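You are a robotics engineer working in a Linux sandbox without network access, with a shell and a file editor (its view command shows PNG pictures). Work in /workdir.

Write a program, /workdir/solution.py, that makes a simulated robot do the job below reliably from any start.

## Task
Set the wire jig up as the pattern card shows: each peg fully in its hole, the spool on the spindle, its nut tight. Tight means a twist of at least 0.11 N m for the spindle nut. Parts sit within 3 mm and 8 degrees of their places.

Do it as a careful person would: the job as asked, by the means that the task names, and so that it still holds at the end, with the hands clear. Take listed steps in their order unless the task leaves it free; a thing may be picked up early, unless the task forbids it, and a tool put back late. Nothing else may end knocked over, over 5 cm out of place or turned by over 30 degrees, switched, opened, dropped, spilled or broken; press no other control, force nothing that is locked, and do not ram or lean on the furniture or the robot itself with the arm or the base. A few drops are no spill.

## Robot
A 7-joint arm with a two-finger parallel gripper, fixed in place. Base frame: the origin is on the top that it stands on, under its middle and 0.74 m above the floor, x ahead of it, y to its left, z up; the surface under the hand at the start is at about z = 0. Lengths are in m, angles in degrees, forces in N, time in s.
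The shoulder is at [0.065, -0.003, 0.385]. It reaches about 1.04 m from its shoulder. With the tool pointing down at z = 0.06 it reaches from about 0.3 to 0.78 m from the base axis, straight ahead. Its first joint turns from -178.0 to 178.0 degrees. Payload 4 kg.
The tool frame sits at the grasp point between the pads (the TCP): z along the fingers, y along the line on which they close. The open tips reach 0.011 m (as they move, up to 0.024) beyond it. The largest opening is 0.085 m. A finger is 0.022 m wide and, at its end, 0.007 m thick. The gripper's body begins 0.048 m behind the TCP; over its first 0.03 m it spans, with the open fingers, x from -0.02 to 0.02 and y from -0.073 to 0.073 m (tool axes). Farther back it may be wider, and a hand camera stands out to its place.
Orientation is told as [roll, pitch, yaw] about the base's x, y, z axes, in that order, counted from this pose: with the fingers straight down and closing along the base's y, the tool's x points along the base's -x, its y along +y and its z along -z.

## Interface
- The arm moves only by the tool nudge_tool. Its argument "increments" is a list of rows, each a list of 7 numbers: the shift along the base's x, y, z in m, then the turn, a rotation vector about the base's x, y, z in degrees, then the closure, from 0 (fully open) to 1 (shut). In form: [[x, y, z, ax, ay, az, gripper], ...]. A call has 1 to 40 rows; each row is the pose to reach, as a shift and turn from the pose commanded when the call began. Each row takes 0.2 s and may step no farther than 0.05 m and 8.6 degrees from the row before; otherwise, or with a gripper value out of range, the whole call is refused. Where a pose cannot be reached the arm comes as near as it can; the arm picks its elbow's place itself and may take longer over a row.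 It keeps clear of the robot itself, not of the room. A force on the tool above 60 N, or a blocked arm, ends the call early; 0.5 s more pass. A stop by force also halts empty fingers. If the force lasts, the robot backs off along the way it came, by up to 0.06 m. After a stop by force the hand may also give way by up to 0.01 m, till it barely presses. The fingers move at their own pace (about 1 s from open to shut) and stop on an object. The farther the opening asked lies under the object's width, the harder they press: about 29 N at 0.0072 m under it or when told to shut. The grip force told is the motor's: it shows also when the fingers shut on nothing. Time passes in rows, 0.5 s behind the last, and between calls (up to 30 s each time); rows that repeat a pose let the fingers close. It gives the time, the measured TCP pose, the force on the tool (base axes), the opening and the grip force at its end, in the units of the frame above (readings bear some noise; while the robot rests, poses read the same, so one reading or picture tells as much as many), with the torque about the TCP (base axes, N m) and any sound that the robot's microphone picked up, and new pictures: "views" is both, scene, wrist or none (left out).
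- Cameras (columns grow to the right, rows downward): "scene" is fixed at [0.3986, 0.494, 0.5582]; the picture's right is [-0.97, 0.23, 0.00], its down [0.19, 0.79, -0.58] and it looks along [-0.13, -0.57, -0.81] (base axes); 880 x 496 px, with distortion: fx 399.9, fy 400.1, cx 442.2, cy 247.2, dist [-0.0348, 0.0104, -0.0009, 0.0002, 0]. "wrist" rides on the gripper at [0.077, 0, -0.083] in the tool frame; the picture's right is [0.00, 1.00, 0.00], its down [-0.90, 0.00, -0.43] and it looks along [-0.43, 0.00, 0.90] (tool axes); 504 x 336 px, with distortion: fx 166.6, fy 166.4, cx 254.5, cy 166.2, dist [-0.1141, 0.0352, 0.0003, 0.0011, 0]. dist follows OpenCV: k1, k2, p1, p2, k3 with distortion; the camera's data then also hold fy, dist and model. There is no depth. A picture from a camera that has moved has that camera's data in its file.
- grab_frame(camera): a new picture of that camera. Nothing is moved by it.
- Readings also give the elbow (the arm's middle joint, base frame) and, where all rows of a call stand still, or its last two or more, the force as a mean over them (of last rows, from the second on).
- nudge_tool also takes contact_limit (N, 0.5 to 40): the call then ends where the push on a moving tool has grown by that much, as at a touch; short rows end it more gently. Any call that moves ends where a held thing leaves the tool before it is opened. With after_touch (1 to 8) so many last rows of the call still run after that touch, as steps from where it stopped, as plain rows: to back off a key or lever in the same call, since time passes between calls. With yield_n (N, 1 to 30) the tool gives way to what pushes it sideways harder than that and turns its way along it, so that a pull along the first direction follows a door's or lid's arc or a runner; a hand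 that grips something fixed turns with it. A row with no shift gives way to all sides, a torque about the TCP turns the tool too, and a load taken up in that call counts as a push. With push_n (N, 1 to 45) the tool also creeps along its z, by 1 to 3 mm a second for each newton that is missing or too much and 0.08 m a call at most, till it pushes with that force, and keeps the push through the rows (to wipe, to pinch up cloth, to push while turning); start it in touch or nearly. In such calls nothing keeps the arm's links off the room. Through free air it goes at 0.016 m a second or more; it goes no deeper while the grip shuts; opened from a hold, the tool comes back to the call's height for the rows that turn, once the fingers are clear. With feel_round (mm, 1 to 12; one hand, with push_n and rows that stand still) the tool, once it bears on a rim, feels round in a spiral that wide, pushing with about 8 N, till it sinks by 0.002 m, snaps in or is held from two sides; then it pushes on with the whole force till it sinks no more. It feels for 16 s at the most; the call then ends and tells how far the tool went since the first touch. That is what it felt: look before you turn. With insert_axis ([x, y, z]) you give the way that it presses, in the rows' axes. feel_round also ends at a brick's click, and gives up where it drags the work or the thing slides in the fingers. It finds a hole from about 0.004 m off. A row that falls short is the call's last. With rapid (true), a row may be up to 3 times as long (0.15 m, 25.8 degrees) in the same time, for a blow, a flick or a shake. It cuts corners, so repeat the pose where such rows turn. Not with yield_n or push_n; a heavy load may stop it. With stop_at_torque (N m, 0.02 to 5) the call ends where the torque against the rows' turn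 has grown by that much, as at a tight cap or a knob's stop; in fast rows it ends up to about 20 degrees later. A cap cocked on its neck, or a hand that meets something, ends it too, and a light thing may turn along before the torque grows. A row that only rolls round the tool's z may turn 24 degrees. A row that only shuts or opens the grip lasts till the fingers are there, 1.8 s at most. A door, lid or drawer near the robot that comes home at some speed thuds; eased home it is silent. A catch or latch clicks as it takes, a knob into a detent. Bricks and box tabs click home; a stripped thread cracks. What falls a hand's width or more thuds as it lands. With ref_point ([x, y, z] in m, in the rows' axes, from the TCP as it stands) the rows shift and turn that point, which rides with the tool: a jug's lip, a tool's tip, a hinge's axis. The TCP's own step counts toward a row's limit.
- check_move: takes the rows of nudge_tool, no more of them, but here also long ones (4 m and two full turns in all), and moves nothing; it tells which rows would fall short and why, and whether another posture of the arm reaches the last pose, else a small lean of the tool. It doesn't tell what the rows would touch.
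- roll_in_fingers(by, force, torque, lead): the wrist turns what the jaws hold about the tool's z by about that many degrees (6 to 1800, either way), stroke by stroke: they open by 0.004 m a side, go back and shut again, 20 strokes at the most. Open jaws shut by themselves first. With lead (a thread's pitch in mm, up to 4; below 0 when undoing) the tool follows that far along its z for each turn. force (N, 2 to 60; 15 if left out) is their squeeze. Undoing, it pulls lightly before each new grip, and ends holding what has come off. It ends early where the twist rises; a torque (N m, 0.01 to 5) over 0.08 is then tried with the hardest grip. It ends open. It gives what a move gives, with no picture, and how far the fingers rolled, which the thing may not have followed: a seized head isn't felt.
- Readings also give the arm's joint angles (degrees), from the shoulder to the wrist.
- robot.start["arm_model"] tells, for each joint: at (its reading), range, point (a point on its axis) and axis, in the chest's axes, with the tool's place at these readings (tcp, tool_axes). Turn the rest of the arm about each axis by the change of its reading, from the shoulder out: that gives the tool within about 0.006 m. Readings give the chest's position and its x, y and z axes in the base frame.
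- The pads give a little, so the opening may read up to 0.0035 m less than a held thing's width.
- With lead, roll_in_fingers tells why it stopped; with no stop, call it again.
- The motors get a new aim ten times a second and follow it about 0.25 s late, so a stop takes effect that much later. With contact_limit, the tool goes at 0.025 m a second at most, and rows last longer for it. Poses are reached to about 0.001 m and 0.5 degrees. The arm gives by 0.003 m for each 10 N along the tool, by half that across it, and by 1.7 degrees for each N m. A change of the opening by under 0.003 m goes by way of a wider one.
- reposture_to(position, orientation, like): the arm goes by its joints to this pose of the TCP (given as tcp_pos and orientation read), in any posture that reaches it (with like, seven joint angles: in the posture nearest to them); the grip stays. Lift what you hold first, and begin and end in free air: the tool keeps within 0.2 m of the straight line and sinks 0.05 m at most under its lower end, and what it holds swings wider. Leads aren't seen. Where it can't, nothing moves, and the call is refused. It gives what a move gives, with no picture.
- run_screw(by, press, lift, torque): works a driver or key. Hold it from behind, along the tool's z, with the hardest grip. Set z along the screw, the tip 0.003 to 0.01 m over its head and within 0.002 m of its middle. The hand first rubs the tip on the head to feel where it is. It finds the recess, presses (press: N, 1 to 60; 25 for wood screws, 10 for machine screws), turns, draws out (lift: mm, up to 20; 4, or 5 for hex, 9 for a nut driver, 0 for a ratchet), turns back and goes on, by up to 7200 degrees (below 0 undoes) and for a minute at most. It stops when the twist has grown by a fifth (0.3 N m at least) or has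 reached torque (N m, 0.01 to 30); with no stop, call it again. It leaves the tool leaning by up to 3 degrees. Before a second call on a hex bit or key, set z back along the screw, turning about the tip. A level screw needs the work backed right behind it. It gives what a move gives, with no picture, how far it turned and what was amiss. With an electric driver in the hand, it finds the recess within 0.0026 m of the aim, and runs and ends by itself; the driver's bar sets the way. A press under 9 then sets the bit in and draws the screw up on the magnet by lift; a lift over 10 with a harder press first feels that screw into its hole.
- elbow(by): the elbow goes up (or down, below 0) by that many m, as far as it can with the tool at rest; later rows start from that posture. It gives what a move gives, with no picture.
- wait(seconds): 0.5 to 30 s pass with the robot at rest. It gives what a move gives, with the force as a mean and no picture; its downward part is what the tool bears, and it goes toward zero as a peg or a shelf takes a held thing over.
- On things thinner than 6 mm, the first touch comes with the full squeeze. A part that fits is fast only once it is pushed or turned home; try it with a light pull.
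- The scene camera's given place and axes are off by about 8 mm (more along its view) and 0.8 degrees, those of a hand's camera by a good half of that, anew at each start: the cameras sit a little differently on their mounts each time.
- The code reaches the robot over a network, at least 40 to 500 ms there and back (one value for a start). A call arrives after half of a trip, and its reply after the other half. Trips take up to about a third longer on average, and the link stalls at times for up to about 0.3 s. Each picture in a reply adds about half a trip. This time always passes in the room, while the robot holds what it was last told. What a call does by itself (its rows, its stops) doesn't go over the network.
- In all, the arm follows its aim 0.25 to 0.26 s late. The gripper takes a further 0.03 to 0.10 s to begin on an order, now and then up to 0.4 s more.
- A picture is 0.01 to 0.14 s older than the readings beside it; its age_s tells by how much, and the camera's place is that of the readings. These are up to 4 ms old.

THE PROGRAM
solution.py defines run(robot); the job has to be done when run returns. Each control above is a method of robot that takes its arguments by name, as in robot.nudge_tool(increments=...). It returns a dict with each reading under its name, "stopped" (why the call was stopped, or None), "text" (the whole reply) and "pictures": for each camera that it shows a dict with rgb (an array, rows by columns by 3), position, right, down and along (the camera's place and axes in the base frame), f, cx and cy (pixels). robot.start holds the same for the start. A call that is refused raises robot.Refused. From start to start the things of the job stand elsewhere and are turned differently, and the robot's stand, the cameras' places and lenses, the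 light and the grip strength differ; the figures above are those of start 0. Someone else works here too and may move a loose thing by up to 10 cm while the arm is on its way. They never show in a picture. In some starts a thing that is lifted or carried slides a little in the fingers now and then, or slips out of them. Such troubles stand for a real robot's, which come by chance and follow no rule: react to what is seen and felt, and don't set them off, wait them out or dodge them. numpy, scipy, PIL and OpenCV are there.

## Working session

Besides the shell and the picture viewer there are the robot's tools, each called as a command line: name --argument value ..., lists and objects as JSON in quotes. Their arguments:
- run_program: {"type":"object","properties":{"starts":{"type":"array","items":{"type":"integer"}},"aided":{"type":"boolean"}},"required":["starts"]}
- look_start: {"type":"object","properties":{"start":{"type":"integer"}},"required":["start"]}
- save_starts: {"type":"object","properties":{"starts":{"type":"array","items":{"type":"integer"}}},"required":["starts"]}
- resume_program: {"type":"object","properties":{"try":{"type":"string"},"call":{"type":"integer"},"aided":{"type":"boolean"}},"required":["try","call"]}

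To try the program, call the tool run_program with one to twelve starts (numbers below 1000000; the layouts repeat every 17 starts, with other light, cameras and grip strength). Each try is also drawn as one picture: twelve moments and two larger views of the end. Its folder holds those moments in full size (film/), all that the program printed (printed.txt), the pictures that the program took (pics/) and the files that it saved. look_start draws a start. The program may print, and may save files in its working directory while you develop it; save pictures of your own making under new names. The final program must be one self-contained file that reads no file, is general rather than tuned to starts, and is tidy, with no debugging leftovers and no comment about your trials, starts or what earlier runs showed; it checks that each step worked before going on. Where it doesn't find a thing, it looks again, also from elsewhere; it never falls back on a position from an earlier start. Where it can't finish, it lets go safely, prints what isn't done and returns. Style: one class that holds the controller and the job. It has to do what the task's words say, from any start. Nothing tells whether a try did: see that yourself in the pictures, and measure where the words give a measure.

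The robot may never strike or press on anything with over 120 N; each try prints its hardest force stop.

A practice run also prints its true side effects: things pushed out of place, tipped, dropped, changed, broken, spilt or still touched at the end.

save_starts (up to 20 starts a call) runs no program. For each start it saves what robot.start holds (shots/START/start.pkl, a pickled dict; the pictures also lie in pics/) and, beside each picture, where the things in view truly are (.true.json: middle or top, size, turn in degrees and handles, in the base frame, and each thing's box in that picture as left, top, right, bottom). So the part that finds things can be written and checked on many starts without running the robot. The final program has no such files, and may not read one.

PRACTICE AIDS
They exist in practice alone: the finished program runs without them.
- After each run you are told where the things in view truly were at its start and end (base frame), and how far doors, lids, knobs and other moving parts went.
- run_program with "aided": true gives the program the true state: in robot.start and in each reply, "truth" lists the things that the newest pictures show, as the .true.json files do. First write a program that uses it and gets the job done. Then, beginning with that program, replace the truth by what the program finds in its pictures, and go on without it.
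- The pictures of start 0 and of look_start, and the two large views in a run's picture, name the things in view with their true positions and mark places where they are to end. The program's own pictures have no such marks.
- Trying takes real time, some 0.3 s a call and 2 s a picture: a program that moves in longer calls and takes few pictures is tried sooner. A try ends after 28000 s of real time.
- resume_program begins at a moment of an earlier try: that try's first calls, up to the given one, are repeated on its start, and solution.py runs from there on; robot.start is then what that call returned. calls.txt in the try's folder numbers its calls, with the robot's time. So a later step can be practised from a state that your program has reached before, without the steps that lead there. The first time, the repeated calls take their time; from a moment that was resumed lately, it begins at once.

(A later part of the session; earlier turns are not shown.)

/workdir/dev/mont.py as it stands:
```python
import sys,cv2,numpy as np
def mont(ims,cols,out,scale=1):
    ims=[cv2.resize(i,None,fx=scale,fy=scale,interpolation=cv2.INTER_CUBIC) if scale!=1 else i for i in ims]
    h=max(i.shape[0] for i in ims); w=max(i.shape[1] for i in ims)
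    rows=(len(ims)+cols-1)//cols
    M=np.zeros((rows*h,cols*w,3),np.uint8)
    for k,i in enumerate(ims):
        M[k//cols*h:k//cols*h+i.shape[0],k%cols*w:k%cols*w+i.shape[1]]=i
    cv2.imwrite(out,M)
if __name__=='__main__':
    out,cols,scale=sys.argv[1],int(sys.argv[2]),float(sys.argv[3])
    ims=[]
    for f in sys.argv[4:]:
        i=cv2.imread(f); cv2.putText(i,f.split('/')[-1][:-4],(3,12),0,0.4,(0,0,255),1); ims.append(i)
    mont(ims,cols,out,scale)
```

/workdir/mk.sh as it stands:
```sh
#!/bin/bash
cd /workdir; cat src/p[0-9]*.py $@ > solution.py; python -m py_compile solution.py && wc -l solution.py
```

```bash
cd /workdir && cat dev/trace.py; cat dev/brief.sh; cat dev/ed.py; cat dev/lib.py; cat dev/t_plan.py
```

```text
import pickle, time, traceback
LOG=open('log.txt','w')
np.set_printoptions(precision=4,suppress=True,linewidth=200)
def P(*a): print(*[str(x).replace('np.float64','') for x in a],file=LOG,flush=True)
def mm(v): return np.round(np.array(v)*1000,1)
NAMES={'copper spool':'spool','spindle nut':'nut'}
def run(robot):
    J=JigSetter(robot); t0=time.time(); snaps=[]; stack=[]; last={'truth':[]}
    def centre(p): sh=SHAPES[p.kind]; return p.p+p.axis*(sh[0][1]+sh[-1][2])/2
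    def versus(p):
        T=[t for t in last['truth'] or [] if NAMES.get(t['name'],t['name'])==p.kind]
        if not T: return '-'
        t=min(T,key=lambda t:np.linalg.norm(centre(p)-t['centre']))
        return 'err %s tilt %.0f/%s'%(mm(centre(p)-t['centre']),angle(p.axis,-UP),t['tilt'])
    def brief(x):
        if isinstance(x,Record):
            if hasattr(x,'name'): return str(x.name or ('lying' if x.lying else 'standing'))
            if hasattr(x,'kind'): return '%s%s %.2f'%(x.kind,mm(x.p),getattr(x,'score',0))
            if hasattr(x,'R'): return 'pose%s%s'%(mm(x.p),np.round(J.polar(x)[3:]))
        if isinstance(x,float): return '%.4f'%x
        return str(x)[:60] if isinstance(x,(str,bool,int,np.bool_,type(None))) else '.'
    def wrap(name):
        f=getattr(J,name)
        def g(*a,**k):
            stack.append(name); t=time.time()
            P(' '*len(stack)+'>',name,*[brief(x) for x in a],'@%.0f/%.0f'%(J.reading['clock'],t-t0))
            try: r=f(*a,**k)
            except Setback as e: P(' '*len(stack)+'!',name,e); stack.pop(); raise
            extra=''
            if name=='inspect' and r: extra=versus(r)
            if name=='pick': extra='held %s pitch %.0f w %.4f'%(mm(J.held.p),pitch_of(J.held.axis),J.reading['gripper_width'])
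            if name=='survey': extra=' '.join('%s%.2f'%(p.kind[0],p.score) for p in J.loose)
            if name in('calibrate','locate_jig','search_jig'):
                T=[t for t in last['truth'] or [] if t['name']=='wire jig']
                extra='%s %s'%(mm(J.jig.p),T and mm(to_world(J.jig,[.0335,0,0])-T[0]['centre']))+(str(np.round(J.mount*[1e3,1e3,1e3,1,1,1,100,1,1],1)) if name=='calibrate' else '')
            if name=='touch': extra='F %s'%J.reading['ft_force']
            if name=='find_fixtures': extra=[s.name[0]+s.name[-2:] for s in J.slots]
            if r is not None or extra: P(' '*len(stack)+'<',name,brief(r),extra,'%.0fs'%(time.time()-t))
            stack.pop(); return r
        setattr(J,name,g)
    for n in 'find_fixtures read_pattern search_jig locate_jig calibrate survey inspect plan_pick pick touch set_down insert screw_down press_home recover unwind bring review survey_jig tighten is_seated line_up'.split():
        if hasattr(J,n): wrap(n)
    def tool(name):
        f=getattr(robot,name)
        def g(**k):
            try: r=f(**k)
            except robot.Refused as e: P(' '*len(stack),'  * REFUSED',name,str(e)[:200]); raise
            if name=='grab_frame':
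                last['truth']=r.get('truth'); pic=dict(r['pictures'][k['camera']])
                pic['rgb']=cv2.imencode('.png',np.asarray(pic['rgb'],np.uint8))[1]
                snaps.append(dict(stack=list(stack),cam=k['camera'],pic=pic,truth=r.get('truth'),width=J.reading['gripper_width'],hand=J.measured(),held=J.held and Record(**vars(J.held)),jig=J.jig,mount=J.mount,filled=[s.filled for s in J.slots],clock=J.reading['clock']))
                if J.held: P(' '*len(stack),'  snap',len(snaps)-1,'in hand',versus(J.carried()))
                elif stack[-1:]==['pick']: P(' '*len(stack),'  snap',len(snaps)-1)
            elif name!='nudge_tool' or 'push_n' in k or (r['stopped'] and "row's line" not in r['stopped']):
                P(' '*len(stack),'  *',name,{a:b for a,b in k.items() if a in('feel_round','by')},mm(r['tcp_pos']),'F',r['ft_force'],'q',np.round(r['joint angles']),r['stopped'],*[(a,b) for a,b in r.items() if a not in robot.start and a not in('truth',"joints allow a turn about the tool's z of")])
            return r
        setattr(robot,name,g)
    for n in('nudge_tool','grab_frame','reposture_to','elbow','roll_in_fingers'): tool(n)
    global seen_at
    sa=seen_at
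    def seen_at(*a):
        r=sa(*a); P(' '*len(stack),'  seen_at %.2f'%r,a[0].kind); return r
    global slide_of,label_side
    so,ls=slide_of,label_side
    def slide_of(*a):
        r=so(*a)
        if r.any(): P(' '*len(stack),'  SLIDE',mm(r))
        return r
    def label_side(*a):
        r=ls(*a); P(' '*len(stack),'  label %.2f'%(r*a[1][2])); return r
    if 'inject' in globals(): inject(J,robot,P)
    try: J.run()
    except Exception: print(traceback.format_exc()[-500:]); P(traceback.format_exc())
    P('END',J.reading['clock'],round(time.time()-t0))
    pickle.dump(dict(snaps=snaps,board=J.board,card=J.card,jig=J.jig,mount=J.mount,slots=J.slots),open('log.pkl','wb'))
#!/bin/bash
# condensed log
grep -v -E '^ *> (touch|bring|locate_jig|plan_pick|press_home|unwind)|elbow \{|snap [0-9]+$|< (bring|locate_jig|plan_pick|unwind|press_home True|insert True)|> inspect' $1/log.txt | sed -e 's/q \[[^]]*\]//' -e 's/  */ /g' -e 's/; the commanded pose is now the measured one//' -e "s/('mean force'[^)]*)//" -e 's/stopped in row 3: it sank and bears again, or is held from two sides/SANK/' -e 's/the tool went since the first touch/went/'| cut -c1-${2:-150}
def sub(path, pairs):
    s=open(path).read()
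    for a,b in pairs:
        assert s.count(a)==1,(path,a,s.count(a))
        s=s.replace(a,b)
    open(path,'w').write(s)
def cut(path,a,b,new):
    s=open(path).read(); i=s.index(a); j=s.index(b,i) if b else len(s); open(path,'w').write(s[:i]+new+s[j:])
P0,P1,P2,P3,P4,P5,P6=['/workdir/src/p%s.py'%n for n in '0_head 1_geometry 2_scene 3_parts 4_grips 5_motion 6_job'.split()]
import sys,pickle,glob,json,time,os
import numpy as np
sys.path.insert(0,'/workdir/dev')
from mont import mont as _mont
np.set_printoptions(precision=3,suppress=True,linewidth=200)
exec(''.join(open(f).read() for f in sorted(glob.glob('/workdir/src/p[0-9]*.py'))))
BT={0:(.478,.144,-135),1:(.478,.144,-135),2:(.443,.109,-135),3:(.49,.064,180),4:(.513,.18,-135),5:(.513,.18,-135),6:(.407,.144,-135),7:(.61,.236,0),8:(.44,-.136,180),9:(.44,.214,180),10:(.407,.215,-135),11:(.49,.164,180),12:(.61,.236,0),13:(.443,.25,-135),14:(.44,.214,180),15:(.478,.144,-135),16:(.61,.236,0)}
def true_board(s): b=BT[s%17]; return frame([b[0],b[1],0],turn(b[2]*UP))
def show(ims,cols,scale=1,out='/tmp/m.png'):
    ims=[np.clip(i,0,255).astype(np.uint8) for i in ims]
    _mont([np.ascontiguousarray(i[...,::-1]) if i.ndim==3 else np.dstack([i]*3) for i in ims],cols,out,scale)
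def label(im,t):
    im=np.ascontiguousarray(np.clip(im,0,255).astype(np.uint8)); cv2.putText(im,str(t),(2,12),0,.4,(255,0,0),1); return im
def upright(o): return np.ascontiguousarray(np.rot90(o))
RUNS={int(d.split('start')[1]):d for d in sorted(glob.glob('/workdir/runs/00[789]_*'))}
def load(s): return pickle.load(open(RUNS[s]+'/log.pkl','rb'))
def views(D,tag,mount=np.zeros(9)): return [make_view(x['pic'],mount,x['width']) for x in D['log'] if x['tag']==tag and x['cam']=='wrist']
def truth(D,name): return [t for x in D['log'] for t in x['truth'] if t['name']==name]
def yaw_of(pose): return np.degrees(np.arctan2(pose.R[1,0],pose.R[0,0]))
def wrap(a): return (a+180)%360-180
CAL=pickle.load(open('/workdir/dev/cal.pkl','rb')) if os.path.exists('/workdir/dev/cal.pkl') else {}
def part_sets(s,D=None):
    D=D or load(s); m=CAL[s]['mount']; tags=[]
    for x in D['log']:
        if isinstance(x['tag'],tuple) and x['tag'] not in tags: tags.append(x['tag'])
    for tag in tags:
        ts=[t for x in D['log'] if x['tag']==tag for t in x['truth'] if np.linalg.norm(np.array(t['centre'])-tag[1])<.002]
        yield tag,(ts[0] if len(ts)>=3 else None),views(D,tag,m)
def crop(v,p,half=.03,n=150,img=None):
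    c=project(v,p); r=half/np.linalg.norm(v.p-p)*166/max(to_local(v,p)[2]/np.linalg.norm(v.p-p),.3)**1.3
    M=np.array([[n/2/r,0,n/2-c[0]*n/2/r],[0,n/2/r,n/2-c[1]*n/2/r]])
    return cv2.warpAffine(v.rgb if img is None else img,M,(n,n),flags=cv2.INTER_CUBIC),M
NAMES={'copper spool':'spool','spindle nut':'nut'}
def true_parts(D,tags=('high','survey','scene','card')):
    out=[]
    for x in D['log']:
        if x['tag'] in tags:
            for t in x['truth']:
                n=NAMES.get(t['name'],t['name'])
                if n in SHAPES and not any(o['kind']==n and np.linalg.norm(o['c']-t['centre'])<.004 for o in out): out.append(dict(kind=n,c=np.array(t['centre']),tilt=t['tilt'],yaw=t['yaw']))
    return out
def env(s):
    c=CAL[s]; b=c['board']
    back=[card_solid(c['card'])]+jig_solids(c['jig'])[:2]+stand_solids()[:2]+wall_solids(b)
    return b,back,board_solids(b)+jig_solids(c['jig'])
def centre_of(p):
    sh=SHAPES[p.kind]; return p.p+p.axis*(sh[0][1]+sh[-1][2])/2
def draw(v,part,half=.03,n=150):
    im,M=crop(v,part.p,half,n); im=np.ascontiguousarray(np.clip(im,0,255).astype(np.uint8))
    for piece in SHAPES[part.kind]:
        for u in project(v,outline(piece,v.p,part.p[None],part.axis[None])[0]).reshape(-1,2):
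            x,y=M@[*u,1]
            if 0<=x<n-1 and 0<=y<n-1: im[int(round(y)),int(round(x))]=(255,0,255)
    return im
def runlog(d):
    D=pickle.load(open(glob.glob('/workdir/runs/'+d+'*')[0]+'/log.pkl','rb'))
    for x in D['snaps']:
        x['view']=lambda x=x,m=None: make_view(dict(x['pic'],rgb=cv2.imdecode(x['pic']['rgb'],1)),x['mount'] if m is None else m,x['width'])
    return D
def rebuilt(D,start=18):
    J=JigSetter(Record(start=pickle.load(open('/workdir/dev/parts.pkl','rb'))[start]['start']))
    J.board,J.card,J.jig,J.mount,J.slots=[D[k] for k in('board','card','jig','mount','slots')]; J.clutter=.03
    return J
exec(open('/workdir/dev/lib.py').read())
A=pickle.load(open('/workdir/dev/parts.pkl','rb'))
PAT={(1,2):PEGS[0],(5,2):PEGS[0],(1,5):PEGS[1],(5,5):PEGS[1],(2,0):PEGS[2],(4,0):PEGS[2],(3,2):PEGS[2],(3,4):PEGS[2],(3,6):PEGS[2]}
for s in [int(a) for a in sys.argv[1:]]:
    J=JigSetter(Record(start=A[s]['start'])); c=CAL[s]; J.board,J.card,J.jig=c['board'],c['card'],c['jig']; J.loose=A[s]['parts']; J.slots=make_slots(PAT)
    J.aim=J.from_polar([.5,0,.2,0,0,0]); out=[]
    for part in J.loose:
        t0=time.time()
        for sl in J.slots: sl.filled=sl.kind in PEGS or (sl.kind=='spool' and part.kind=='nut')
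        sl=[x for x in J.slots if x.kind==part.kind][0]; sl.filled=False
        for spot in J.open_spots(part.kind)+J.rest_spots(part)[:1 if part.kind in PEGS else 2]:
            pose=J.plan_pick(part,spot)
            if pose: break
        tilt=angle(part.axis,-UP)
        if not pose: out.append('\n   NONE %s %.0f %s'%(part.kind,tilt,to_local(J.board,part.p))); continue
        g=pose; pose=g.pose; h=g.p; ax=g.axis; tip=fingertip(g.width)
        if tilt>12 or abs(pitch_of(ax))>31 or not spot.name:
          out.append('\n   %s t%.0f -> %s pitch %.0f tilt %.0f roll %.0f c(%.0f,%.0f) short %.1f room %.1f %.1fs'%(part.kind,tilt,('slot' if spot.name else 'lie' if spot.lying else 'stand')+(' ENDS' if g.by_ends else '')+' skew%.0f'%angle(pose.R@ax,part.axis),pitch_of(ax),angle(pose.R[:,2],-UP),90-angle(pose.R[:,1],UP),h[0]*1e3,(h[2]-tip)*1e3,1e3*overreach(g,h,spot),1e3*fits(pose,g.opening,J.obstacles(but=part)),time.time()-t0))
        else: out.append('%s%.0f(%.0f,%.0f)'%(part.kind[0],pitch_of(ax),h[0]*1e3,(h[2]-tip)*1e3))
    print(s,s%17,*sorted(out,key=lambda o:o[0]=='\n'))
```

```bash
cd /workdir && ./mk.sh dev/trace.py && ls runs | tail -30
```

```text
1689 solution.py
009_start44
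009_start45
009_start46
009_start47
009_start48
009_start49
009_start50
010_start51
010_start52
010_start53
011_start51
012_start53
012_start54
012_start56
012_start57
012_start58
012_start59
012_start60
012_start61
012_start62
012_start64
012_start65
012_start67
013_start69
013_start70
013_start71
013_start72
013_start77
013_start80
013_start83
```

run_program --starts '[94,93,87,96,100,88,91,90]' --aided true

```text
start 94: the program ran to its end; ended at 3471 s after 1621 calls; force stops 0; side effects: none; picture: runs/014_start94/film.png
truly, at the start (base frame, m): wire jig middle [0.398, 0.332, 0.033], turned 78.0 degrees; large former middle [0.463, 0.146, 0.028], turned -50.0 degrees; large former middle [0.359, 0.056, 0.016], turned 140.0 degrees; medium former middle [0.714, 0.328, 0.016], turned -55.0 degrees; medium former middle [0.63, 0.342, 0.016], turned -143.0 degrees; brass peg middle [0.515, 0.173, 0.028], turned -37.0 degrees; brass peg middle [0.741, 0.156, 0.016], turned -155.0 degrees; brass peg middle [0.398, 0.107, 0.016], turned -67.0 degrees; brass peg middle [0.611, 0.248, 0.028], turned 153.0 degrees; brass peg middle [0.77, 0.248, 0.016], turned 138.0 degrees; copper spool middle [0.243, 0.326, 0.019], turned -8.0 degrees; spindle nut middle [0.196, 0.121, 0.019], turned 80.0 degrees; jig parts board middle [0.44, 0.214, 0.013], turned -180.0 degrees; jig pattern card middle [0.414, -0.058, 0.133], turned 180.0 degrees
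truly, at the end (base frame, m): wire jig middle [0.398, 0.333, 0.033], turned 78.0 degrees; large former middle [0.363, 0.266, 0.042], turned -46.0 degrees; large former middle [0.268, 0.427, 0.014], turned -75.0 degrees; medium former middle [0.422, 0.254, 0.043], turned -52.0 degrees; medium former middle [0.661, 0.421, 0.016], turned 94.0 degrees; brass peg middle [0.515, 0.173, 0.028], turned -37.0 degrees; brass peg middle [0.411, 0.296, 0.04], turned -47.0 degrees; brass peg middle [0.45, 0.288, 0.04], turned 171.0 degrees; brass peg middle [0.371, 0.305, 0.039], turned 173.0 degrees; copper spool middle [0.243, 0.326, 0.019], turned -8.0 degrees; spindle nut middle [0.196, 0.121, 0.019], turned 80.0 degrees; jig parts board middle [0.44, 0.214, 0.013], turned 180.0 degrees
Not done: large former in F3; medium former in F6; brass peg in C1; brass peg in E1; spool on the spindle; nut tight on the spindle

start 93: the program ran to its end; ended at 1435 s after 644 calls; force stops 0; side effects: none; picture: runs/014_start93/film.png
truly, at the start (base frame, m): wire jig middle [0.347, -0.017, 0.033], turned -163.0 degrees; large former middle [0.514, 0.014, 0.016], turned -75.0 degrees; large former middle [0.783, -0.206, 0.016], turned -58.0 degrees; medium former middle [0.42, -0.188, 0.028], turned -138.0 degrees; medium former middle [0.689, -0.229, 0.028], turned 109.0 degrees; brass peg middle [0.749, -0.255, 0.016], turned 89.0 degrees; brass peg middle [0.618, -0.25, 0.006], turned 63.0 degrees; brass peg middle [0.69, -0.161, 0.021], turned 148.0 degrees; brass peg middle [0.57, -0.15, 0.03], turned -52.0 degrees; brass peg middle [0.511, -0.246, 0.016], turned -64.0 degrees; copper spool middle [0.314, -0.2, 0.023], turned 75.0 degrees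; spindle nut middle [0.195, -0.253, 0.012], turned -4.0 degrees; jig pattern card middle [0.417, -0.373, 0.133], turned -178.0 degrees; jig parts board middle [0.44, -0.136, 0.013], turned -180.0 degrees
truly, at the end (base frame, m): wire jig middle [0.347, -0.017, 0.033], turned -163.0 degrees; large former middle [0.423, -0.014, 0.036], turned -75.0 degrees; large former middle [0.347, -0.037, 0.038], turned 148.0 degrees; medium former middle [0.405, 0.043, 0.031], turned -105.0 degrees; medium former middle [0.329, 0.019, 0.033], turned 111.0 degrees; brass peg middle [0.373, 0.013, 0.034], turned 106.0 degrees; brass peg middle [0.416, -0.058, 0.04], turned -164.0 degrees; brass peg middle [0.378, -0.069, 0.041], turned 83.0 degrees; brass peg middle [0.361, 0.05, 0.031], turned -24.0 degrees; brass peg middle [0.385, -0.025, 0.037], turned 28.0 degrees; copper spool middle [0.276, -0.06, 0.035], turned 78.0 degrees; spindle nut middle [0.195, -0.253, 0.012], turned -4.0 degrees; jig parts board middle [0.44, -0.136, 0.013], turned -180.0 degrees; jig pattern card middle [0.417, -0.373, 0.133], turned -178.0 degrees
Setback: spool on the spindle: it does not sit as it should.
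Not done: spool on the spindle; nut tight on the spindle

start 87: the program ran to its end; ended at 1229 s after 443 calls; force stops 0; side effects: none; picture: runs/014_start87/film.png
truly, at the start (base frame, m): wire jig middle [0.402, 0.102, 0.035], turned 53.0 degrees; large former middle [0.597, 0.303, 0.026], turned 93.0 degrees; large former middle [0.621, 0.4, 0.016], turned 38.0 degrees; medium former middle [0.484, 0.351, 0.016], turned 44.0 degrees; medium former middle [0.697, 0.274, 0.013], turned 75.0 degrees; brass peg middle [0.663, 0.298, 0.028], turned 135.0 degrees; brass peg middle [0.55, 0.041, 0.006], turned 54.0 degrees; brass peg middle [0.433, -0.057, 0.016], turned 166.0 degrees; brass peg middle [0.723, 0.219, 0.016], turned 30.0 degrees; brass peg middle [0.569, 0.406, 0.016], turned -154.0 degrees; copper spool middle [0.333, -0.09, 0.023], turned -162.0 degrees; spindle nut middle [0.225, -0.021, 0.019], turned -150.0 degrees; jig parts board middle [0.443, 0.109, 0.013], turned -135.0 degrees; jig pattern card middle [0.667, -0.046, 0.133], turned -135.0 degrees
truly, at the end (base frame, m): wire jig middle [0.402, 0.102, 0.035], turned 53.0 degrees; large former middle [0.39, 0.119, 0.039], turned 87.0 degrees; large former middle [0.342, 0.055, 0.039], turned 26.0 degrees; medium former middle [0.391, 0.019, 0.039], turned -6.0 degrees; medium former middle [0.438, 0.083, 0.039], turned -175.0 degrees; brass peg middle [0.346, 0.126, 0.039], turned 128.0 degrees; brass peg middle [0.431, 0.039, 0.039], turned 35.0 degrees; brass peg middle [0.323, 0.095, 0.039], turned -169.0 degrees; brass peg middle [0.398, 0.063, 0.039], turned 23.0 degrees; brass peg middle [0.366, 0.087, 0.039], turned -175.0 degrees; copper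 spool middle [0.435, 0.179, 0.033], turned -154.0 degrees; spindle nut middle [0.435, 0.179, 0.053], turned -124.0 degrees; jig parts board middle [0.443, 0.109, 0.013], turned -135.0 degrees; jig pattern card middle [0.667, -0.046, 0.133], turned -135.0 degrees
Setback: the medium former left the fingers.
The jig is set up as the card shows.

start 96: the program ran to its end; ended at 1197 s after 442 calls; force stops 0; side effects: none; picture: runs/014_start96/film.png
truly, at the start (base frame, m): wire jig middle [0.469, 0.206, 0.035], turned -111.0 degrees; large former middle [0.752, 0.316, 0.016], turned 38.0 degrees; large former middle [0.697, 0.253, 0.028], turned 33.0 degrees; medium former middle [0.772, -0.01, 0.01], turned 40.0 degrees; medium former middle [0.839, 0.198, 0.01], turned 89.0 degrees; brass peg middle [0.627, 0.049, 0.016], turned -93.0 degrees; brass peg middle [0.631, 0.139, 0.021], turned -178.0 degrees; brass peg middle [0.635, 0.315, 0.016], turned 35.0 degrees; brass peg middle [0.658, 0.202, 0.03], turned 136.0 degrees; brass peg middle [0.782, 0.044, 0.006], turned 5.0 degrees; copper spool middle [0.267, 0.088, 0.023], turned -97.0 degrees; spindle nut middle [0.238, 0.2, 0.019], turned -59.0 degrees; jig pattern card middle [0.491, -0.075, 0.133], turned -179.0 degrees; jig parts board middle [0.49, 0.164, 0.013], turned -180.0 degrees
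truly, at the end (base frame, m): wire jig middle [0.469, 0.205, 0.035], turned -111.0 degrees; large former middle [0.514, 0.267, 0.039], turned 47.0 degrees; large former middle [0.486, 0.192, 0.039], turned 42.0 degrees; medium former middle [0.457, 0.288, 0.039], turned 73.0 degrees; medium former middle [0.429, 0.213, 0.039], turned 128.0 degrees; brass peg middle [0.53, 0.197, 0.039], turned -84.0 degrees; brass peg middle [0.544, 0.235, 0.039], turned -145.0 degrees; brass peg middle [0.499, 0.229, 0.039], turned -30.0 degrees; brass peg middle [0.425, 0.257, 0.039], turned 176.0 degrees; brass peg middle [0.462, 0.244, 0.039], turned 58.0 degrees; copper spool middle [0.459, 0.122, 0.033], turned -103.0 degrees; spindle nut middle [0.459, 0.122, 0.053], turned -93.0 degrees; jig parts board middle [0.49, 0.164, 0.013], turned -180.0 degrees; jig pattern card middle [0.491, -0.075, 0.133], turned -179.0 degrees
Setback: the fingers missed the medium former.
The jig is set up as the card shows.

start 100: the program ran to its end; ended at 1241 s after 417 calls; force stops 0; side effects: none; picture: runs/014_start100/film.png
truly, at the start (base frame, m): wire jig middle [0.378, 0.173, 0.035], turned 128.0 degrees; large former middle [0.748, 0.348, 0.016], turned 174.0 degrees; large former middle [0.704, 0.381, 0.016], turned -166.0 degrees; medium former middle [0.646, 0.433, 0.016], turned -117.0 degrees; medium former middle [0.679, 0.125, 0.016], turned 165.0 degrees; brass peg middle [0.524, 0.354, 0.016], turned -112.0 degrees; brass peg middle [0.588, 0.228, 0.028], turned -19.0 degrees; brass peg middle [0.47, 0.291, 0.016], turned -1.0 degrees; brass peg middle [0.582, 0.195, 0.03], turned -53.0 degrees; brass peg middle [0.435, 0.282,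 0.016], turned 80.0 degrees; copper spool middle [0.271, -0.101, 0.011], turned -72.0 degrees; spindle nut middle [0.568, 0.115, 0.019], turned -16.0 degrees; jig parts board middle [0.478, 0.144, 0.013], turned -135.0 degrees
truly, at the end (base frame, m): wire jig middle [0.376, 0.175, 0.035], turned 129.0 degrees; large former middle [0.356, 0.167, 0.039], turned 146.0 degrees; large former middle [0.407, 0.105, 0.039], turned -171.0 degrees; medium former middle [0.453, 0.144, 0.039], turned -137.0 degrees; medium former middle [0.403, 0.205, 0.039], turned 92.0 degrees; brass peg middle [0.444, 0.187, 0.039], turned -117.0 degrees; brass peg middle [0.363, 0.095, 0.039], turned -24.0 degrees; brass peg middle [0.413, 0.162, 0.039], turned -7.0 degrees; brass peg middle [0.339, 0.126, 0.039], turned -95.0 degrees; brass peg middle [0.381, 0.136, 0.039], turned 76.0 degrees; copper spool middle [0.308, 0.225, 0.033], turned -4.0 degrees; spindle nut middle [0.309, 0.225, 0.053], turned 28.0 degrees; jig parts board middle [0.478, 0.144, 0.013], turned -135.0 degrees; jig pattern card middle [0.65, -0.072, 0.133], turned -134.0 degrees
Setback: the large former left the fingers.
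The jig is set up as the card shows.

start 88: the program ran to its end; ended at 1184 s after 439 calls; force stops 0; side effects: none; picture: runs/014_start88/film.png
truly, at the start (base frame, m): wire jig middle [0.444, 0.194, 0.032], turned -79.0 degrees; large former middle [0.663, 0.198, 0.016], turned 51.0 degrees; large former middle [0.679, -0.054, 0.016], turned -79.0 degrees; medium former middle [0.564, 0.014, 0.028], turned -93.0 degrees; medium former middle [0.784, -0.079, 0.016], turned -158.0 degrees; brass peg middle [0.792, -0.045, 0.016], turned 32.0 degrees; brass peg middle [0.828, 0.131, 0.016], turned 27.0 degrees; brass peg middle [0.514, -0.029, 0.028], turned 176.0 degrees; brass peg middle [0.614, 0.153, 0.028], turned 158.0 degrees; brass peg middle [0.653, 0.157, 0.028], turned 85.0 degrees; copper spool middle [0.275, 0.189, 0.011], turned -155.0 degrees; spindle nut middle [0.215, 0.068, 0.019], turned -111.0 degrees; jig parts board middle [0.49, 0.064, 0.013], turned -180.0 degrees
truly, at the end (base frame, m): wire jig middle [0.444, 0.195, 0.032], turned -79.0 degrees; large former middle [0.449, 0.271, 0.03], turned 62.0 degrees; large former middle [0.464, 0.193, 0.036], turned 135.0 degrees; medium former middle [0.39, 0.259, 0.031], turned -52.0 degrees; medium former middle [0.406, 0.181, 0.037], turned -131.0 degrees; brass peg middle [0.492, 0.26, 0.031], turned 73.0 degrees; brass peg middle [0.379, 0.217, 0.034], turned 53.0 degrees; brass peg middle [0.5, 0.22, 0.034], turned -157.0 degrees; brass peg middle [0.418, 0.224, 0.034], turned 169.0 degrees; brass peg middle [0.457, 0.232, 0.033], turned 96.0 degrees; copper spool middle [0.479, 0.119, 0.036], turned -159.0 degrees; spindle nut middle [0.479,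 0.12, 0.056], turned -140.0 degrees; jig parts board middle [0.49, 0.064, 0.013], turned -180.0 degrees
Setback: nut tight on the spindle: it did not go in.
The jig is set up as the card shows.

start 91: the program ran to its end; ended at 1048 s after 355 calls; force stops 0; side effects: none; picture: runs/014_start91/film.png
truly, at the start (base frame, m): wire jig middle [0.296, 0.252, 0.031], turned 146.0 degrees; large former middle [0.61, 0.403, 0.016], turned 27.0 degrees; large former middle [0.528, 0.443, 0.016], turned -96.0 degrees; medium former middle [0.411, 0.132, 0.028], turned -53.0 degrees; medium former middle [0.487, 0.126, 0.028], turned -177.0 degrees; brass peg middle [0.378, 0.107, 0.028], turned -115.0 degrees; brass peg middle [0.488, 0.389, 0.016], turned -16.0 degrees; brass peg middle [0.659, 0.229, 0.016], turned 100.0 degrees; brass peg middle [0.631, 0.261, 0.028], turned -122.0 degrees; brass peg middle [0.451, 0.034, 0.016], turned 110.0 degrees; copper spool middle [0.203, 0.064, 0.023], turned 155.0 degrees; spindle nut middle [0.218, -0.012, 0.019], turned 179.0 degrees; jig pattern card middle [0.593, -0.064, 0.133], turned -125.0 degrees; jig parts board middle [0.407, 0.144, 0.013], turned -135.0 degrees
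truly, at the end (base frame, m): wire jig middle [0.295, 0.252, 0.031], turned 146.0 degrees; large former middle [0.344, 0.195, 0.039], turned 26.0 degrees; large former middle [0.278, 0.24, 0.035], turned -85.0 degrees; medium former middle [0.312, 0.289, 0.034], turned -25.0 degrees; medium former middle [0.378, 0.245, 0.039], turned -154.0 degrees; brass peg middle [0.311, 0.217, 0.037], turned -89.0 degrees; brass peg middle [0.356, 0.283, 0.036], turned -20.0 degrees; brass peg middle [0.334, 0.25, 0.037], turned 126.0 degrees; brass peg middle [0.272, 0.195, 0.036], turned -127.0 degrees; brass peg middle [0.305, 0.173, 0.039], turned 136.0 degrees; copper spool middle [0.216, 0.281, 0.025], turned -134.0 degrees; spindle nut middle [0.215, 0.282, 0.044], turned -108.0 degrees; jig parts board middle [0.407, 0.144, 0.013], turned -135.0 degrees; jig pattern card middle [0.593, -0.064, 0.133], turned -125.0 degrees
The jig is set up as the card shows.

start 90: the program ran to its end; ended at 1100 s after 366 calls; force stops 0; side effects: none; picture: runs/014_start90/film.png
truly, at the start (base frame, m): wire jig middle [0.49, 0.156, 0.035], turned -135.0 degrees; large former middle [0.73, 0.428, 0.016], turned -54.0 degrees; large former middle [0.706, 0.341, 0.025], turned 72.0 degrees; medium former middle [0.57, 0.45, 0.016], turned 76.0 degrees; medium former middle [0.414, 0.276, 0.016], turned -40.0 degrees; brass peg middle [0.664, 0.474, 0.016], turned 118.0 degrees; brass peg middle [0.628, 0.212, 0.03], turned -179.0 degrees; brass peg middle [0.788, 0.293, 0.006], turned 45.0 degrees; brass peg middle [0.675, 0.182, 0.016], turned 175.0 degrees; brass peg middle [0.61, 0.432, 0.016], turned 109.0 degrees; copper spool middle [0.349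, -0.014, 0.023], turned 178.0 degrees; spindle nut middle [0.33, 0.197, 0.007], turned 146.0 degrees; jig parts board middle [0.513, 0.18, 0.013], turned -135.0 degrees
truly, at the end (base frame, m): wire jig middle [0.49, 0.156, 0.035], turned -135.0 degrees; large former middle [0.556, 0.194, 0.039], turned -69.0 degrees; large former middle [0.499, 0.137, 0.039], turned 20.0 degrees; medium former middle [0.457, 0.179, 0.039], turned 61.0 degrees; medium former middle [0.513, 0.236, 0.039], turned -55.0 degrees; brass peg middle [0.57, 0.151, 0.039], turned 103.0 degrees; brass peg middle [0.542, 0.123, 0.039], turned 179.0 degrees; brass peg middle [0.499, 0.193, 0.039], turned -2.0 degrees; brass peg middle [0.471, 0.222, 0.039], turned -171.0 degrees; brass peg middle [0.528, 0.166, 0.039], turned 94.0 degrees; copper spool middle [0.446, 0.084, 0.033], turned 133.0 degrees; spindle nut middle [0.446, 0.084, 0.053], turned 116.0 degrees; jig parts board middle [0.513, 0.18, 0.013], turned -135.0 degrees; jig pattern card middle [0.684, -0.036, 0.133], turned -127.0 degrees
The jig is set up as the card shows.
```

```bash
cd /workdir && bash dev/brief.sh runs/014_start94 170 | head -260
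```

```text
 > find_fixtures @0/0
 * reposture_to {} [428.6 291.4 379.8] F [0.9, -0.4, 0.1] None
 > search_jig . @14/30
 < search_jig None [395.1 295.1 30.8] [ 4.1 -4.3 -4.8] 9s
 > read_pattern @14/39
 < read_pattern . 33s
 > calibrate @28/72
 < calibrate None [391.1 299. 34.8] [ 0.4 -0.4 -0.8][ 0.1 -1. -2.4 0.8 -1. 0.3 -0.7 -1.8 -1.2] 50s
 < find_fixtures None ['bD3', 'bD5', 'lB3', 'lF3', 'mB6', 'mF6', 'bD7', 'bC1', 'bE1', 'sle', 'nle'] 133s
 > survey @55/133
 * reposture_to {} [441.3 293.7 380.2] F [0.2, -0.6, -0.5] None
 < survey None l0.57 l0.57 m0.68 m0.64 b0.66 b0.63 b0.57 b0.56 b0.54 s0.69 n0.42 74s
 < inspect brass peg[769.4 246.6 19.3] 0.71 err [-0.5 -1.3 -2.2] tilt 1/0 30s
 > pick brass peg[769.4 246.6 19.3] 0.71 brass peg[ 0. 0. 17.2] 0.00 @126/267
 seen_at 0.81 brass peg
 < touch 0.0002 F [0.0, -0.1, 0.3] 2s
 < pick None held [-0.6 0. 17.2] pitch 10 w 0.0119 14s
 > insert brass peg in D3 @144/281
 > line_up brass peg in D3 @144/281
 snap 26 in hand err [ 1. -0.1 -1.4] tilt 4/5
 < line_up True 9s
 < touch 0.0125 F [-0.7, 0.5, 0.4] 4s
 * nudge_tool {'feel_round': 3} [368. 306.4 60.1] F [0.3, 1.5, 0.7] SANK  ('went', [0.0005, 0.0003, -0.0097]) ('stopped in row 3', 'it sank and bears again, or is held fr
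 > is_seated brass peg in D3 @160/304
 < touch 0.0098 F [0.9, 0.5, 0.7] 4s
 < press_home -0.0002 8s
 < is_seated True 8s
 < inspect medium former[713.9 326.9 21. ] 0.79 err [-0.1 -1.1 -0.5] tilt 0/0 26s
 > pick medium former[713.9 326.9 21. ] 0.79 medium former[ 0. 0. 17.] 0.00 @179/344
 seen_at 0.61 medium former
 < touch -0.0007 F [0.5, 0.0, -0.1] 2s
 < pick None held [ 0.8 0. 16.8] pitch -10 w 0.0202 16s
 > insert medium former in B6 @200/359
 > line_up medium former in B6 @200/359
 snap 31 in hand err [ 0.2 -1.3 1. ] tilt 5/5
 < line_up True 7s
 < touch 0.0010 F [0.0, 0.3, 2.0] 5s
 > is_seated medium former in B6 @214/377
 < touch 0.0065 F [0.0, 0.6, 1.7] 4s
 < press_home -0.0035 7s
 < is_seated True 7s
 < inspect brass peg[397.6 106.2 21. ] 0.80 err [-0.4 -0.8 -0.5] tilt 0/0 30s
 > pick brass peg[397.6 106.2 21. ] 0.80 brass peg[ 4. 0. 16.2] 0.00 @235/419
 seen_at 0.69 brass peg
 < touch 0.0004 F [-0.4, -0.6, 1.0] 2s
 < pick None held [ 4.3 0. 16.6] pitch 0 w 0.0119 13s
 > insert brass peg in D5 @252/432
 > line_up brass peg in D5 @252/432
 snap 36 in hand err [-0. -1. -0.3] tilt 5/4
 < line_up True 11s
 < touch 0.0141 F [0.6, 0.4, -1.2] 4s
 * nudge_tool {'feel_round': 3} [413. 292.4 61. ] F [-3.3, 0.1, 7.5] None  ('went', [0.001, -0.0006, -0.0008])
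 > is_seated brass peg in D5 @283/481
 < touch 0.0095 F [-0.1, 0.1, 0.6] 4s
 < press_home -0.0005 7s
 < is_seated True 7s
 < inspect large former[463. 145.6 33. ] 0.96 err [ 0. -0.4 -0.5] tilt 0/0 24s
 > pick large former[463. 145.6 33. ] 0.96 large former[ 0. 0. 15.5] 0.00 @300/517
 seen_at 0.88 large former
 < touch -0.0001 F [-0.3, -0.1, 0.3] 2s
 < pick None held [-0.7 0. 15.4] pitch 0 w 0.0273 14s
 > insert large former in B3 @316/532
 > line_up large former in B3 @316/532
 snap 41 in hand err [ 0.4 -0.1 -0.5] tilt 5/4
 < line_up True 7s
 < touch 0.0049 F [0.5, 1.0, -0.8] 5s
 > is_seated large former in B3 @329/549
 < touch 0.0098 F [-0.5, 1.0, 1.7] 4s
 < press_home -0.0002 8s
 < is_seated True 8s
 < inspect brass peg[611.2 246.9 33. ] 0.87 err [ 0.2 -1.1 -0.5] tilt 0/0 19s
 > pick brass peg[611.2 246.9 33. ] 0.87 brass peg[ 0. 0. 19.2] 0.00 @347/580
 seen_at 0.78 brass peg
 < touch -0.0011 F [0.6, 0.6, -0.1] 2s
 < pick None held [-0. 0. 17.9] pitch 0 w 0.0120 14s
 > insert brass peg in D7 @365/593
 > line_up brass peg in D7 @365/593
 snap 46 in hand err [ 1.7 -0.4 0.2] tilt 5/5
 < line_up True 13s
 < touch 0.0044 F [1.6, 2.1, 1.0] 6s
 > is_seated brass peg in D7 @379/619
 < touch 0.0104 F [-0.3, 0.1, 0.4] 5s
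 < press_home 0.0004 9s
 < is_seated True 9s
 < inspect large former[358.3 56.2 10. ] 0.52 err [-0.7 0.2 -0.5] tilt 180/180 20s
 > pick large former[358.3 56.2 10. ] 0.52 large former[ 2. 0. 20.5] 0.00 @399/650
 seen_at 0.38 large former
 < touch -0.0005 F [0.7, 0.4, 0.4] 3s
 < pick None held [ 1.8 0. 20.2] pitch -140 w 0.0276 13s
 > set_down @417/662
 < touch 0.0057 F [-0.3, 0.1, 0.8] 4s
 < inspect large former[263.3 428.7 14. ] 0.73 err [0.6 0.1 0. ] tilt 90/90 24s
 > pick large former[263.3 428.7 14. ] 0.73 large former[ 0. 0. 15.5] 0.00 @442/705
 seen_at 0.49 large former
 < touch 0.0004 F [0.1, -0.3, 0.1] 2s
 < pick None held [-0.1 0. 15.7] pitch -90 w 0.0275 13s
 > set_down @460/719
 < touch 0.0060 F [0.5, -0.4, 0.3] 4s
 < inspect large former[263.4 426.6 14. ] 0.70 err [ 1.7 -0.1 0. ] tilt 90/90 21s
 > pick large former[263.4 426.6 14. ] 0.70 large former[ 0. 0. 15.5] 0.00 @476/765
 seen_at 0.50 large former
 < touch 0.0004 F [-0.1, 0.3, 0.2] 3s
 < pick None held [ 0.8 0. 15.9] pitch -90 w 0.0272 15s
 > set_down @497/780
 < touch 0.0059 F [-0.3, 0.3, 0.2] 4s
 < inspect large former[263.9 425.5 14. ] 0.71 err [ 1.2 -0.2 0. ] tilt 90/90 18s
 > pick large former[263.9 425.5 14. ] 0.71 large former[ 0. 0. 15.5] 0.00 @513/812
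 seen_at 0.51 large former
 < touch -0.0004 F [0.0, 0.0, 0.0] 2s
 < pick None held [ 0.1 0. 15.1] pitch -90 w 0.0272 16s
 > set_down @534/828
 < touch 0.0062 F [-0.3, 1.0, -0.2] 4s
 < inspect large former[263.4 427. 14. ] 0.67 err [1.7 0.3 0. ] tilt 90/90 24s
 > pick large former[263.4 427. 14. ] 0.67 large former[ 0. 0. 15.5] 0.00 @550/870
 seen_at 0.49 large former
 < touch 0.0005 F [-0.7, -0.7, -0.5] 3s
 < pick None held [-0.2 0. 16.1] pitch -90 w 0.0270 15s
 > set_down @569/885
 < touch 0.0059 F [1.0, 0.9, 0.1] 4s
 < inspect large former[262.6 425.2 14. ] 0.71 err [ 0.9 -0.4 0. ] tilt 90/90 18s
 > pick large former[262.6 425.2 14. ] 0.71 large former[ 0. 0. 15.5] 0.00 @586/925
 seen_at 0.50 large former
 < touch -0.0005 F [0.4, -0.1, 0.2] 3s
 < pick None held [-0.6 0. 15. ] pitch -90 w 0.0272 16s
 > set_down @607/941
 < touch 0.0061 F [-0.1, -0.6, 0.2] 4s
 < inspect large former[263.3 426.9 14. ] 0.75 err [ 0.6 -0.8 0. ] tilt 90/90 40s
 > pick large former[263.3 426.9 14. ] 0.75 large former[ 0. 0. 15.5] 0.00 @623/1008
 seen_at 0.51 large former
 < touch -0.0004 F [0.3, 0.2, 0.4] 2s
 < pick None held [-0.8 0. 15. ] pitch -90 w 0.0273 16s
 > set_down @648/1025
 < touch 0.0060 F [-0.9, 0.9, 0.5] 4s
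 < inspect large former[262.6 426.2 14. ] 0.71 err [ 1. -0.4 0. ] tilt 90/90 21s
 > pick large former[262.6 426.2 14. ] 0.71 large former[ 0. 0. 15.5] 0.00 @664/1068
 seen_at 0.51 large former
 < touch -0.0005 F [0.3, 0.3, -0.2] 2s
 < pick None held [ 0.4 0. 15.3] pitch -90 w 0.0277 16s
 > set_down @688/1084
 < touch 0.0058 F [0.6, -0.3, 1.5] 4s
 < inspect large former[263.4 426.4 14. ] 0.68 err [ 0.8 -0.3 0. ] tilt 90/90 18s
 > pick large former[263.4 426.4 14. ] 0.68 large former[ 0. 0. 15.5] 0.00 @704/1122
 seen_at 0.49 large former
 < touch -0.0006 F [0.0, 0.3, 0.4] 2s
 < pick None held [-0.3 0. 14.9] pitch -90 w 0.0272 16s
 > set_down @726/1138
 < touch 0.0061 F [-0.1, -0.5, 0.2] 4s
 < inspect large former[261.9 426.1 14. ] 0.70 err [ 1.2 -0.5 0. ] tilt 90/90 22s
 > pick large former[261.9 426.1 14. ] 0.70 large former[ 0. 0. 15.5] 0.00 @741/1182
 seen_at 0.50 large former
 < touch 0.0001 F [0.2, 0.4, -0.4] 3s
 < pick None held [ 0.5 0. 15.5] pitch -90 w 0.0272 17s
 > set_down @762/1199
 < touch 0.0062 F [0.1, 0.7, 0.8] 4s
 < inspect large former[263.7 425.9 14. ] 0.74 err [ 1.1 -0.7 0. ] tilt 90/90 21s
 > pick large former[263.7 425.9 14. ] 0.74 large former[ 0. 0. 15.5] 0.00 @779/1234
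 seen_at 0.51 large former
 < touch -0.0012 F [0.3, 0.2, 0.4] 2s
 < pick None held [ 0. 0. 14.4] pitch -90 w 0.0274 15s
 > set_down @801/1249
 < touch 0.0060 F [-0.9, -0.3, 1.2] 4s
 < inspect large former[263.9 426.3 14. ] 0.69 err [ 0.3 -0.3 0. ] tilt 90/90 19s
 > pick large former[263.9 426.3 14. ] 0.69 large former[ 0. 0. 15.5] 0.00 @816/1288
 seen_at 0.49 large former
 < touch -0.0001 F [0.3, 0.6, -0.1] 3s
 < pick None held [-0.1 0. 15.6] pitch -90 w 0.0276 15s
 > set_down @837/1303
 < touch 0.0059 F [-0.3, -0.4, 0.5] 4s
 < inspect large former[263.4 427.1 14. ] 0.69 err [ 0.8 -0.5 0. ] tilt 90/90 20s
 > pick large former[263.4 427.1 14. ] 0.69 large former[ 0. 0. 15.5] 0.00 @853/1341
 seen_at 0.50 large former
 < touch 0.0004 F [1.5, 0.6, -0.4] 3s
 < pick None held [ 1.1 0. 16. ] pitch -90 w 0.0272 16s
 > set_down @875/1357
 < touch 0.0060 F [-0.5, -0.1, 0.0] 4s
 < inspect large former[264.4 426.9 14. ] 0.65 err [1.7 0.2 0. ] tilt 90/90 18s
 > pick large former[264.4 426.9 14. ] 0.65 large former[ 0. 0. 15.5] 0.00 @891/1388
 seen_at 0.51 large former
 < touch -0.0002 F [0.1, -0.4, -0.1] 3s
 < pick None held [ 0.3 0. 16.1] pitch -90 w 0.0271 17s
 > set_down @912/1405
 < touch 0.0059 F [-0.4, -0.3, 0.7] 5s
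 < inspect large former[263.3 425.5 14. ] 0.75 err [ 0.6 -1.2 0. ] tilt 90/90 19s
 > pick large former[263.3 425.5 14. ] 0.75 large former[ 0. 0. 15.5] 0.00 @929/1439
 seen_at 0.52 large former
 < touch -0.0012 F [-0.5, 0.1, 0.6] 3s
 < pick None held [-0.8 0. 14.6] pitch -90 w 0.0276 17s
 > set_down @951/1457
 < touch 0.0059 F [0.3, 0.5, 0.8] 4s
 < inspect large former[264.2 426.3 14. ] 0.73 err [ 0.5 -0.3 0. ] tilt 90/90 23s
 > pick large former[264.2 426.3 14. ] 0.73 large former[ 0. 0. 15.5] 0.00 @968/1496
 seen_at 0.49 large former
 < touch -0.0012 F [-0.8, 0.7, 0.1] 3s
 < pick None held [-1.1 0. 15.5] pitch -90 w 0.0275 17s
 > set_down @990/1513
 < touch 0.0057 F [-1.0, -1.1, 0.5] 4s
 < inspect large former[262.6 426.7 14. ] 0.70 err [1.9 0. 0. ] tilt 90/90 20s
 > pick large former[262.6 426.7 14. ] 0.70 large former[ 0. 0. 15.5] 0.00 @1007/1548
 seen_at 0.49 large former
 < touch -0.0007 F [0.6, 0.1, -0.3] 3s
 < pick None held [-0.2 0. 15. ] pitch -90 w 0.0272 17s
 > set_down @1028/1565
 < touch 0.0062 F [0.6, 0.5, 0.7] 4s
 < inspect large former[263.3 425.2 14. ] 0.70 err [ 1.7 -1.5 0. ] tilt 90/90 18s
 > pick large former[263.3 425.2 14. ] 0.70 large former[ 0. 0. 15.5] 0.00 @1043/1596
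 seen_at 0.49 large former
 < touch -0.0006 F [0.1, -0.4, 0.5] 3s
 < pick None held [ 0.9 0. 14.9] pitch -90 w 0.0271 18s
 > set_down @1064/1614
 < touch 0.0059 F [0.6, 0.1, 0.7] 4s
 < inspect large former[262.8 425.9 14. ] 0.73 err [ 1.1 -0.7 0. ] tilt 90/90 19s
 > pick large former[262.8 425.9 14. ] 0.73 large former[ 0. 0. 15.5] 0.00 @1080/1648
 seen_at 0.50 large former
 < touch 0.0007 F [0.7, 0.6, -0.6] 3s
 < pick None held [-0.2 0. 16.1] pitch -90 w 0.0275 20s
 > set_down @1103/1668
 < touch 0.0060 F [0.1, -0.4, 0.0] 5s
 * reposture_to {} [286.6 435.1 168.9] F [0.2, -0.1, -0.5] None
 < inspect large former[263.2 427.3 14. ] 0.70 err [ 0.6 -0.4 0. ] tilt 90/90 27s
 > pick large former[263.2 427.3 14. ] 0.70 large former[ 0. 0. 15.5] 0.00 @1129/1712
 seen_at 0.49 large former
 < touch 0.0006 F [0.6, -0.7, -0.5] 3s
 < pick None held [ 0.1 0. 16. ] pitch -90 w 0.0272 19s
 > set_down @1152/1731
 < touch 0.0059 F [-0.6, -0.7, 0.7] 5s
 < inspect large former[264.1 426.1 14. ] 0.77 err [ 0.4 -0.5 0. ] tilt 90/90 26s
 > pick large former[264.1 426.1 14. ] 0.77 large former[ 0. 0. 15.5] 0.00 @1172/1774
 seen_at 0.50 large former
 < touch -0.0008 F [0.1, 0.0, -0.6] 3s
 < pick None held [-1.1 0. 14.6] pitch -90 w 0.0274 17s
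 > set_down @1193/1792
 < touch 0.0061 F [0.0, -0.3, -0.1] 4s
 < inspect large former[262.3 426.5 14. ] 0.73 err [ 0.7 -1.1 0. ] tilt 90/90 19s
 > pick large former[262.3 426.5 14. ] 0.73 large former[ 0. 0. 15.5] 0.00 @1210/1826
 seen_at 0.50 large former
 < touch -0.0006 F [0.7, -0.4, -0.5] 3s
 < pick None held [-0.7 0. 14.9] pitch -90 w 0.0273 18s
 > set_down @1230/1843
 < touch 0.0062 F [0.3, 0.4, 0.6] 5s
 < inspect large former[264.7 426.7 14. ] 0.62 err [ 2. -0. 0.] tilt 90/90 20s
 > pick large former[264.7 426.7 14. ] 0.62 large former[ 0. 0. 15.5] 0.00 @1246/1882
 seen_at 0.50 large former
 < touch 0.0000 F [0.9, 0.5, -0.5] 4s
 < pick None held [-0.5 0. 15.4] pitch -90 w 0.0272 20s
 > set_down @1268/1902
 < touch 0.0061 F [-0.6, 0.0, 0.2] 5s
 < inspect large former[261.9 426.4 14. ] 0.72 err [ 1.2 -0.3 0. ] tilt 90/90 18s
 > pick large former[261.9 426.4 14. ] 0.72 large former[ 0. 0. 15.5] 0.00 @1284/1936
 seen_at 0.50 large former
 < touch -0.0007 F [-0.2, 0.2, -0.3] 3s
 < pick None held [ 0.2 0. 15.1] pitch -90 w 0.0273 18s
 > set_down @1304/1954
 < touch 0.0061 F [-0.7, -0.6, 0.7] 5s
 < inspect large former[262.7 426.6 14. ] 0.75 err [ 0. -0.1 0. ] tilt 90/90 18s
 > pick large former[262.7 426.6 14. ] 0.75 large former[ 0. 0. 15.5] 0.00 @1320/1987
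 seen_at 0.51 large former
 < touch -0.0022 F [-0.1, -0.2, -0.5] 3s
 < pick None held [ 0.4 0. 13.9] pitch -90 w 0.0273 18s
 > set_down @1341/2005
 < touch 0.0060 F [-0.7, 0.2, -0.1] 5s
```

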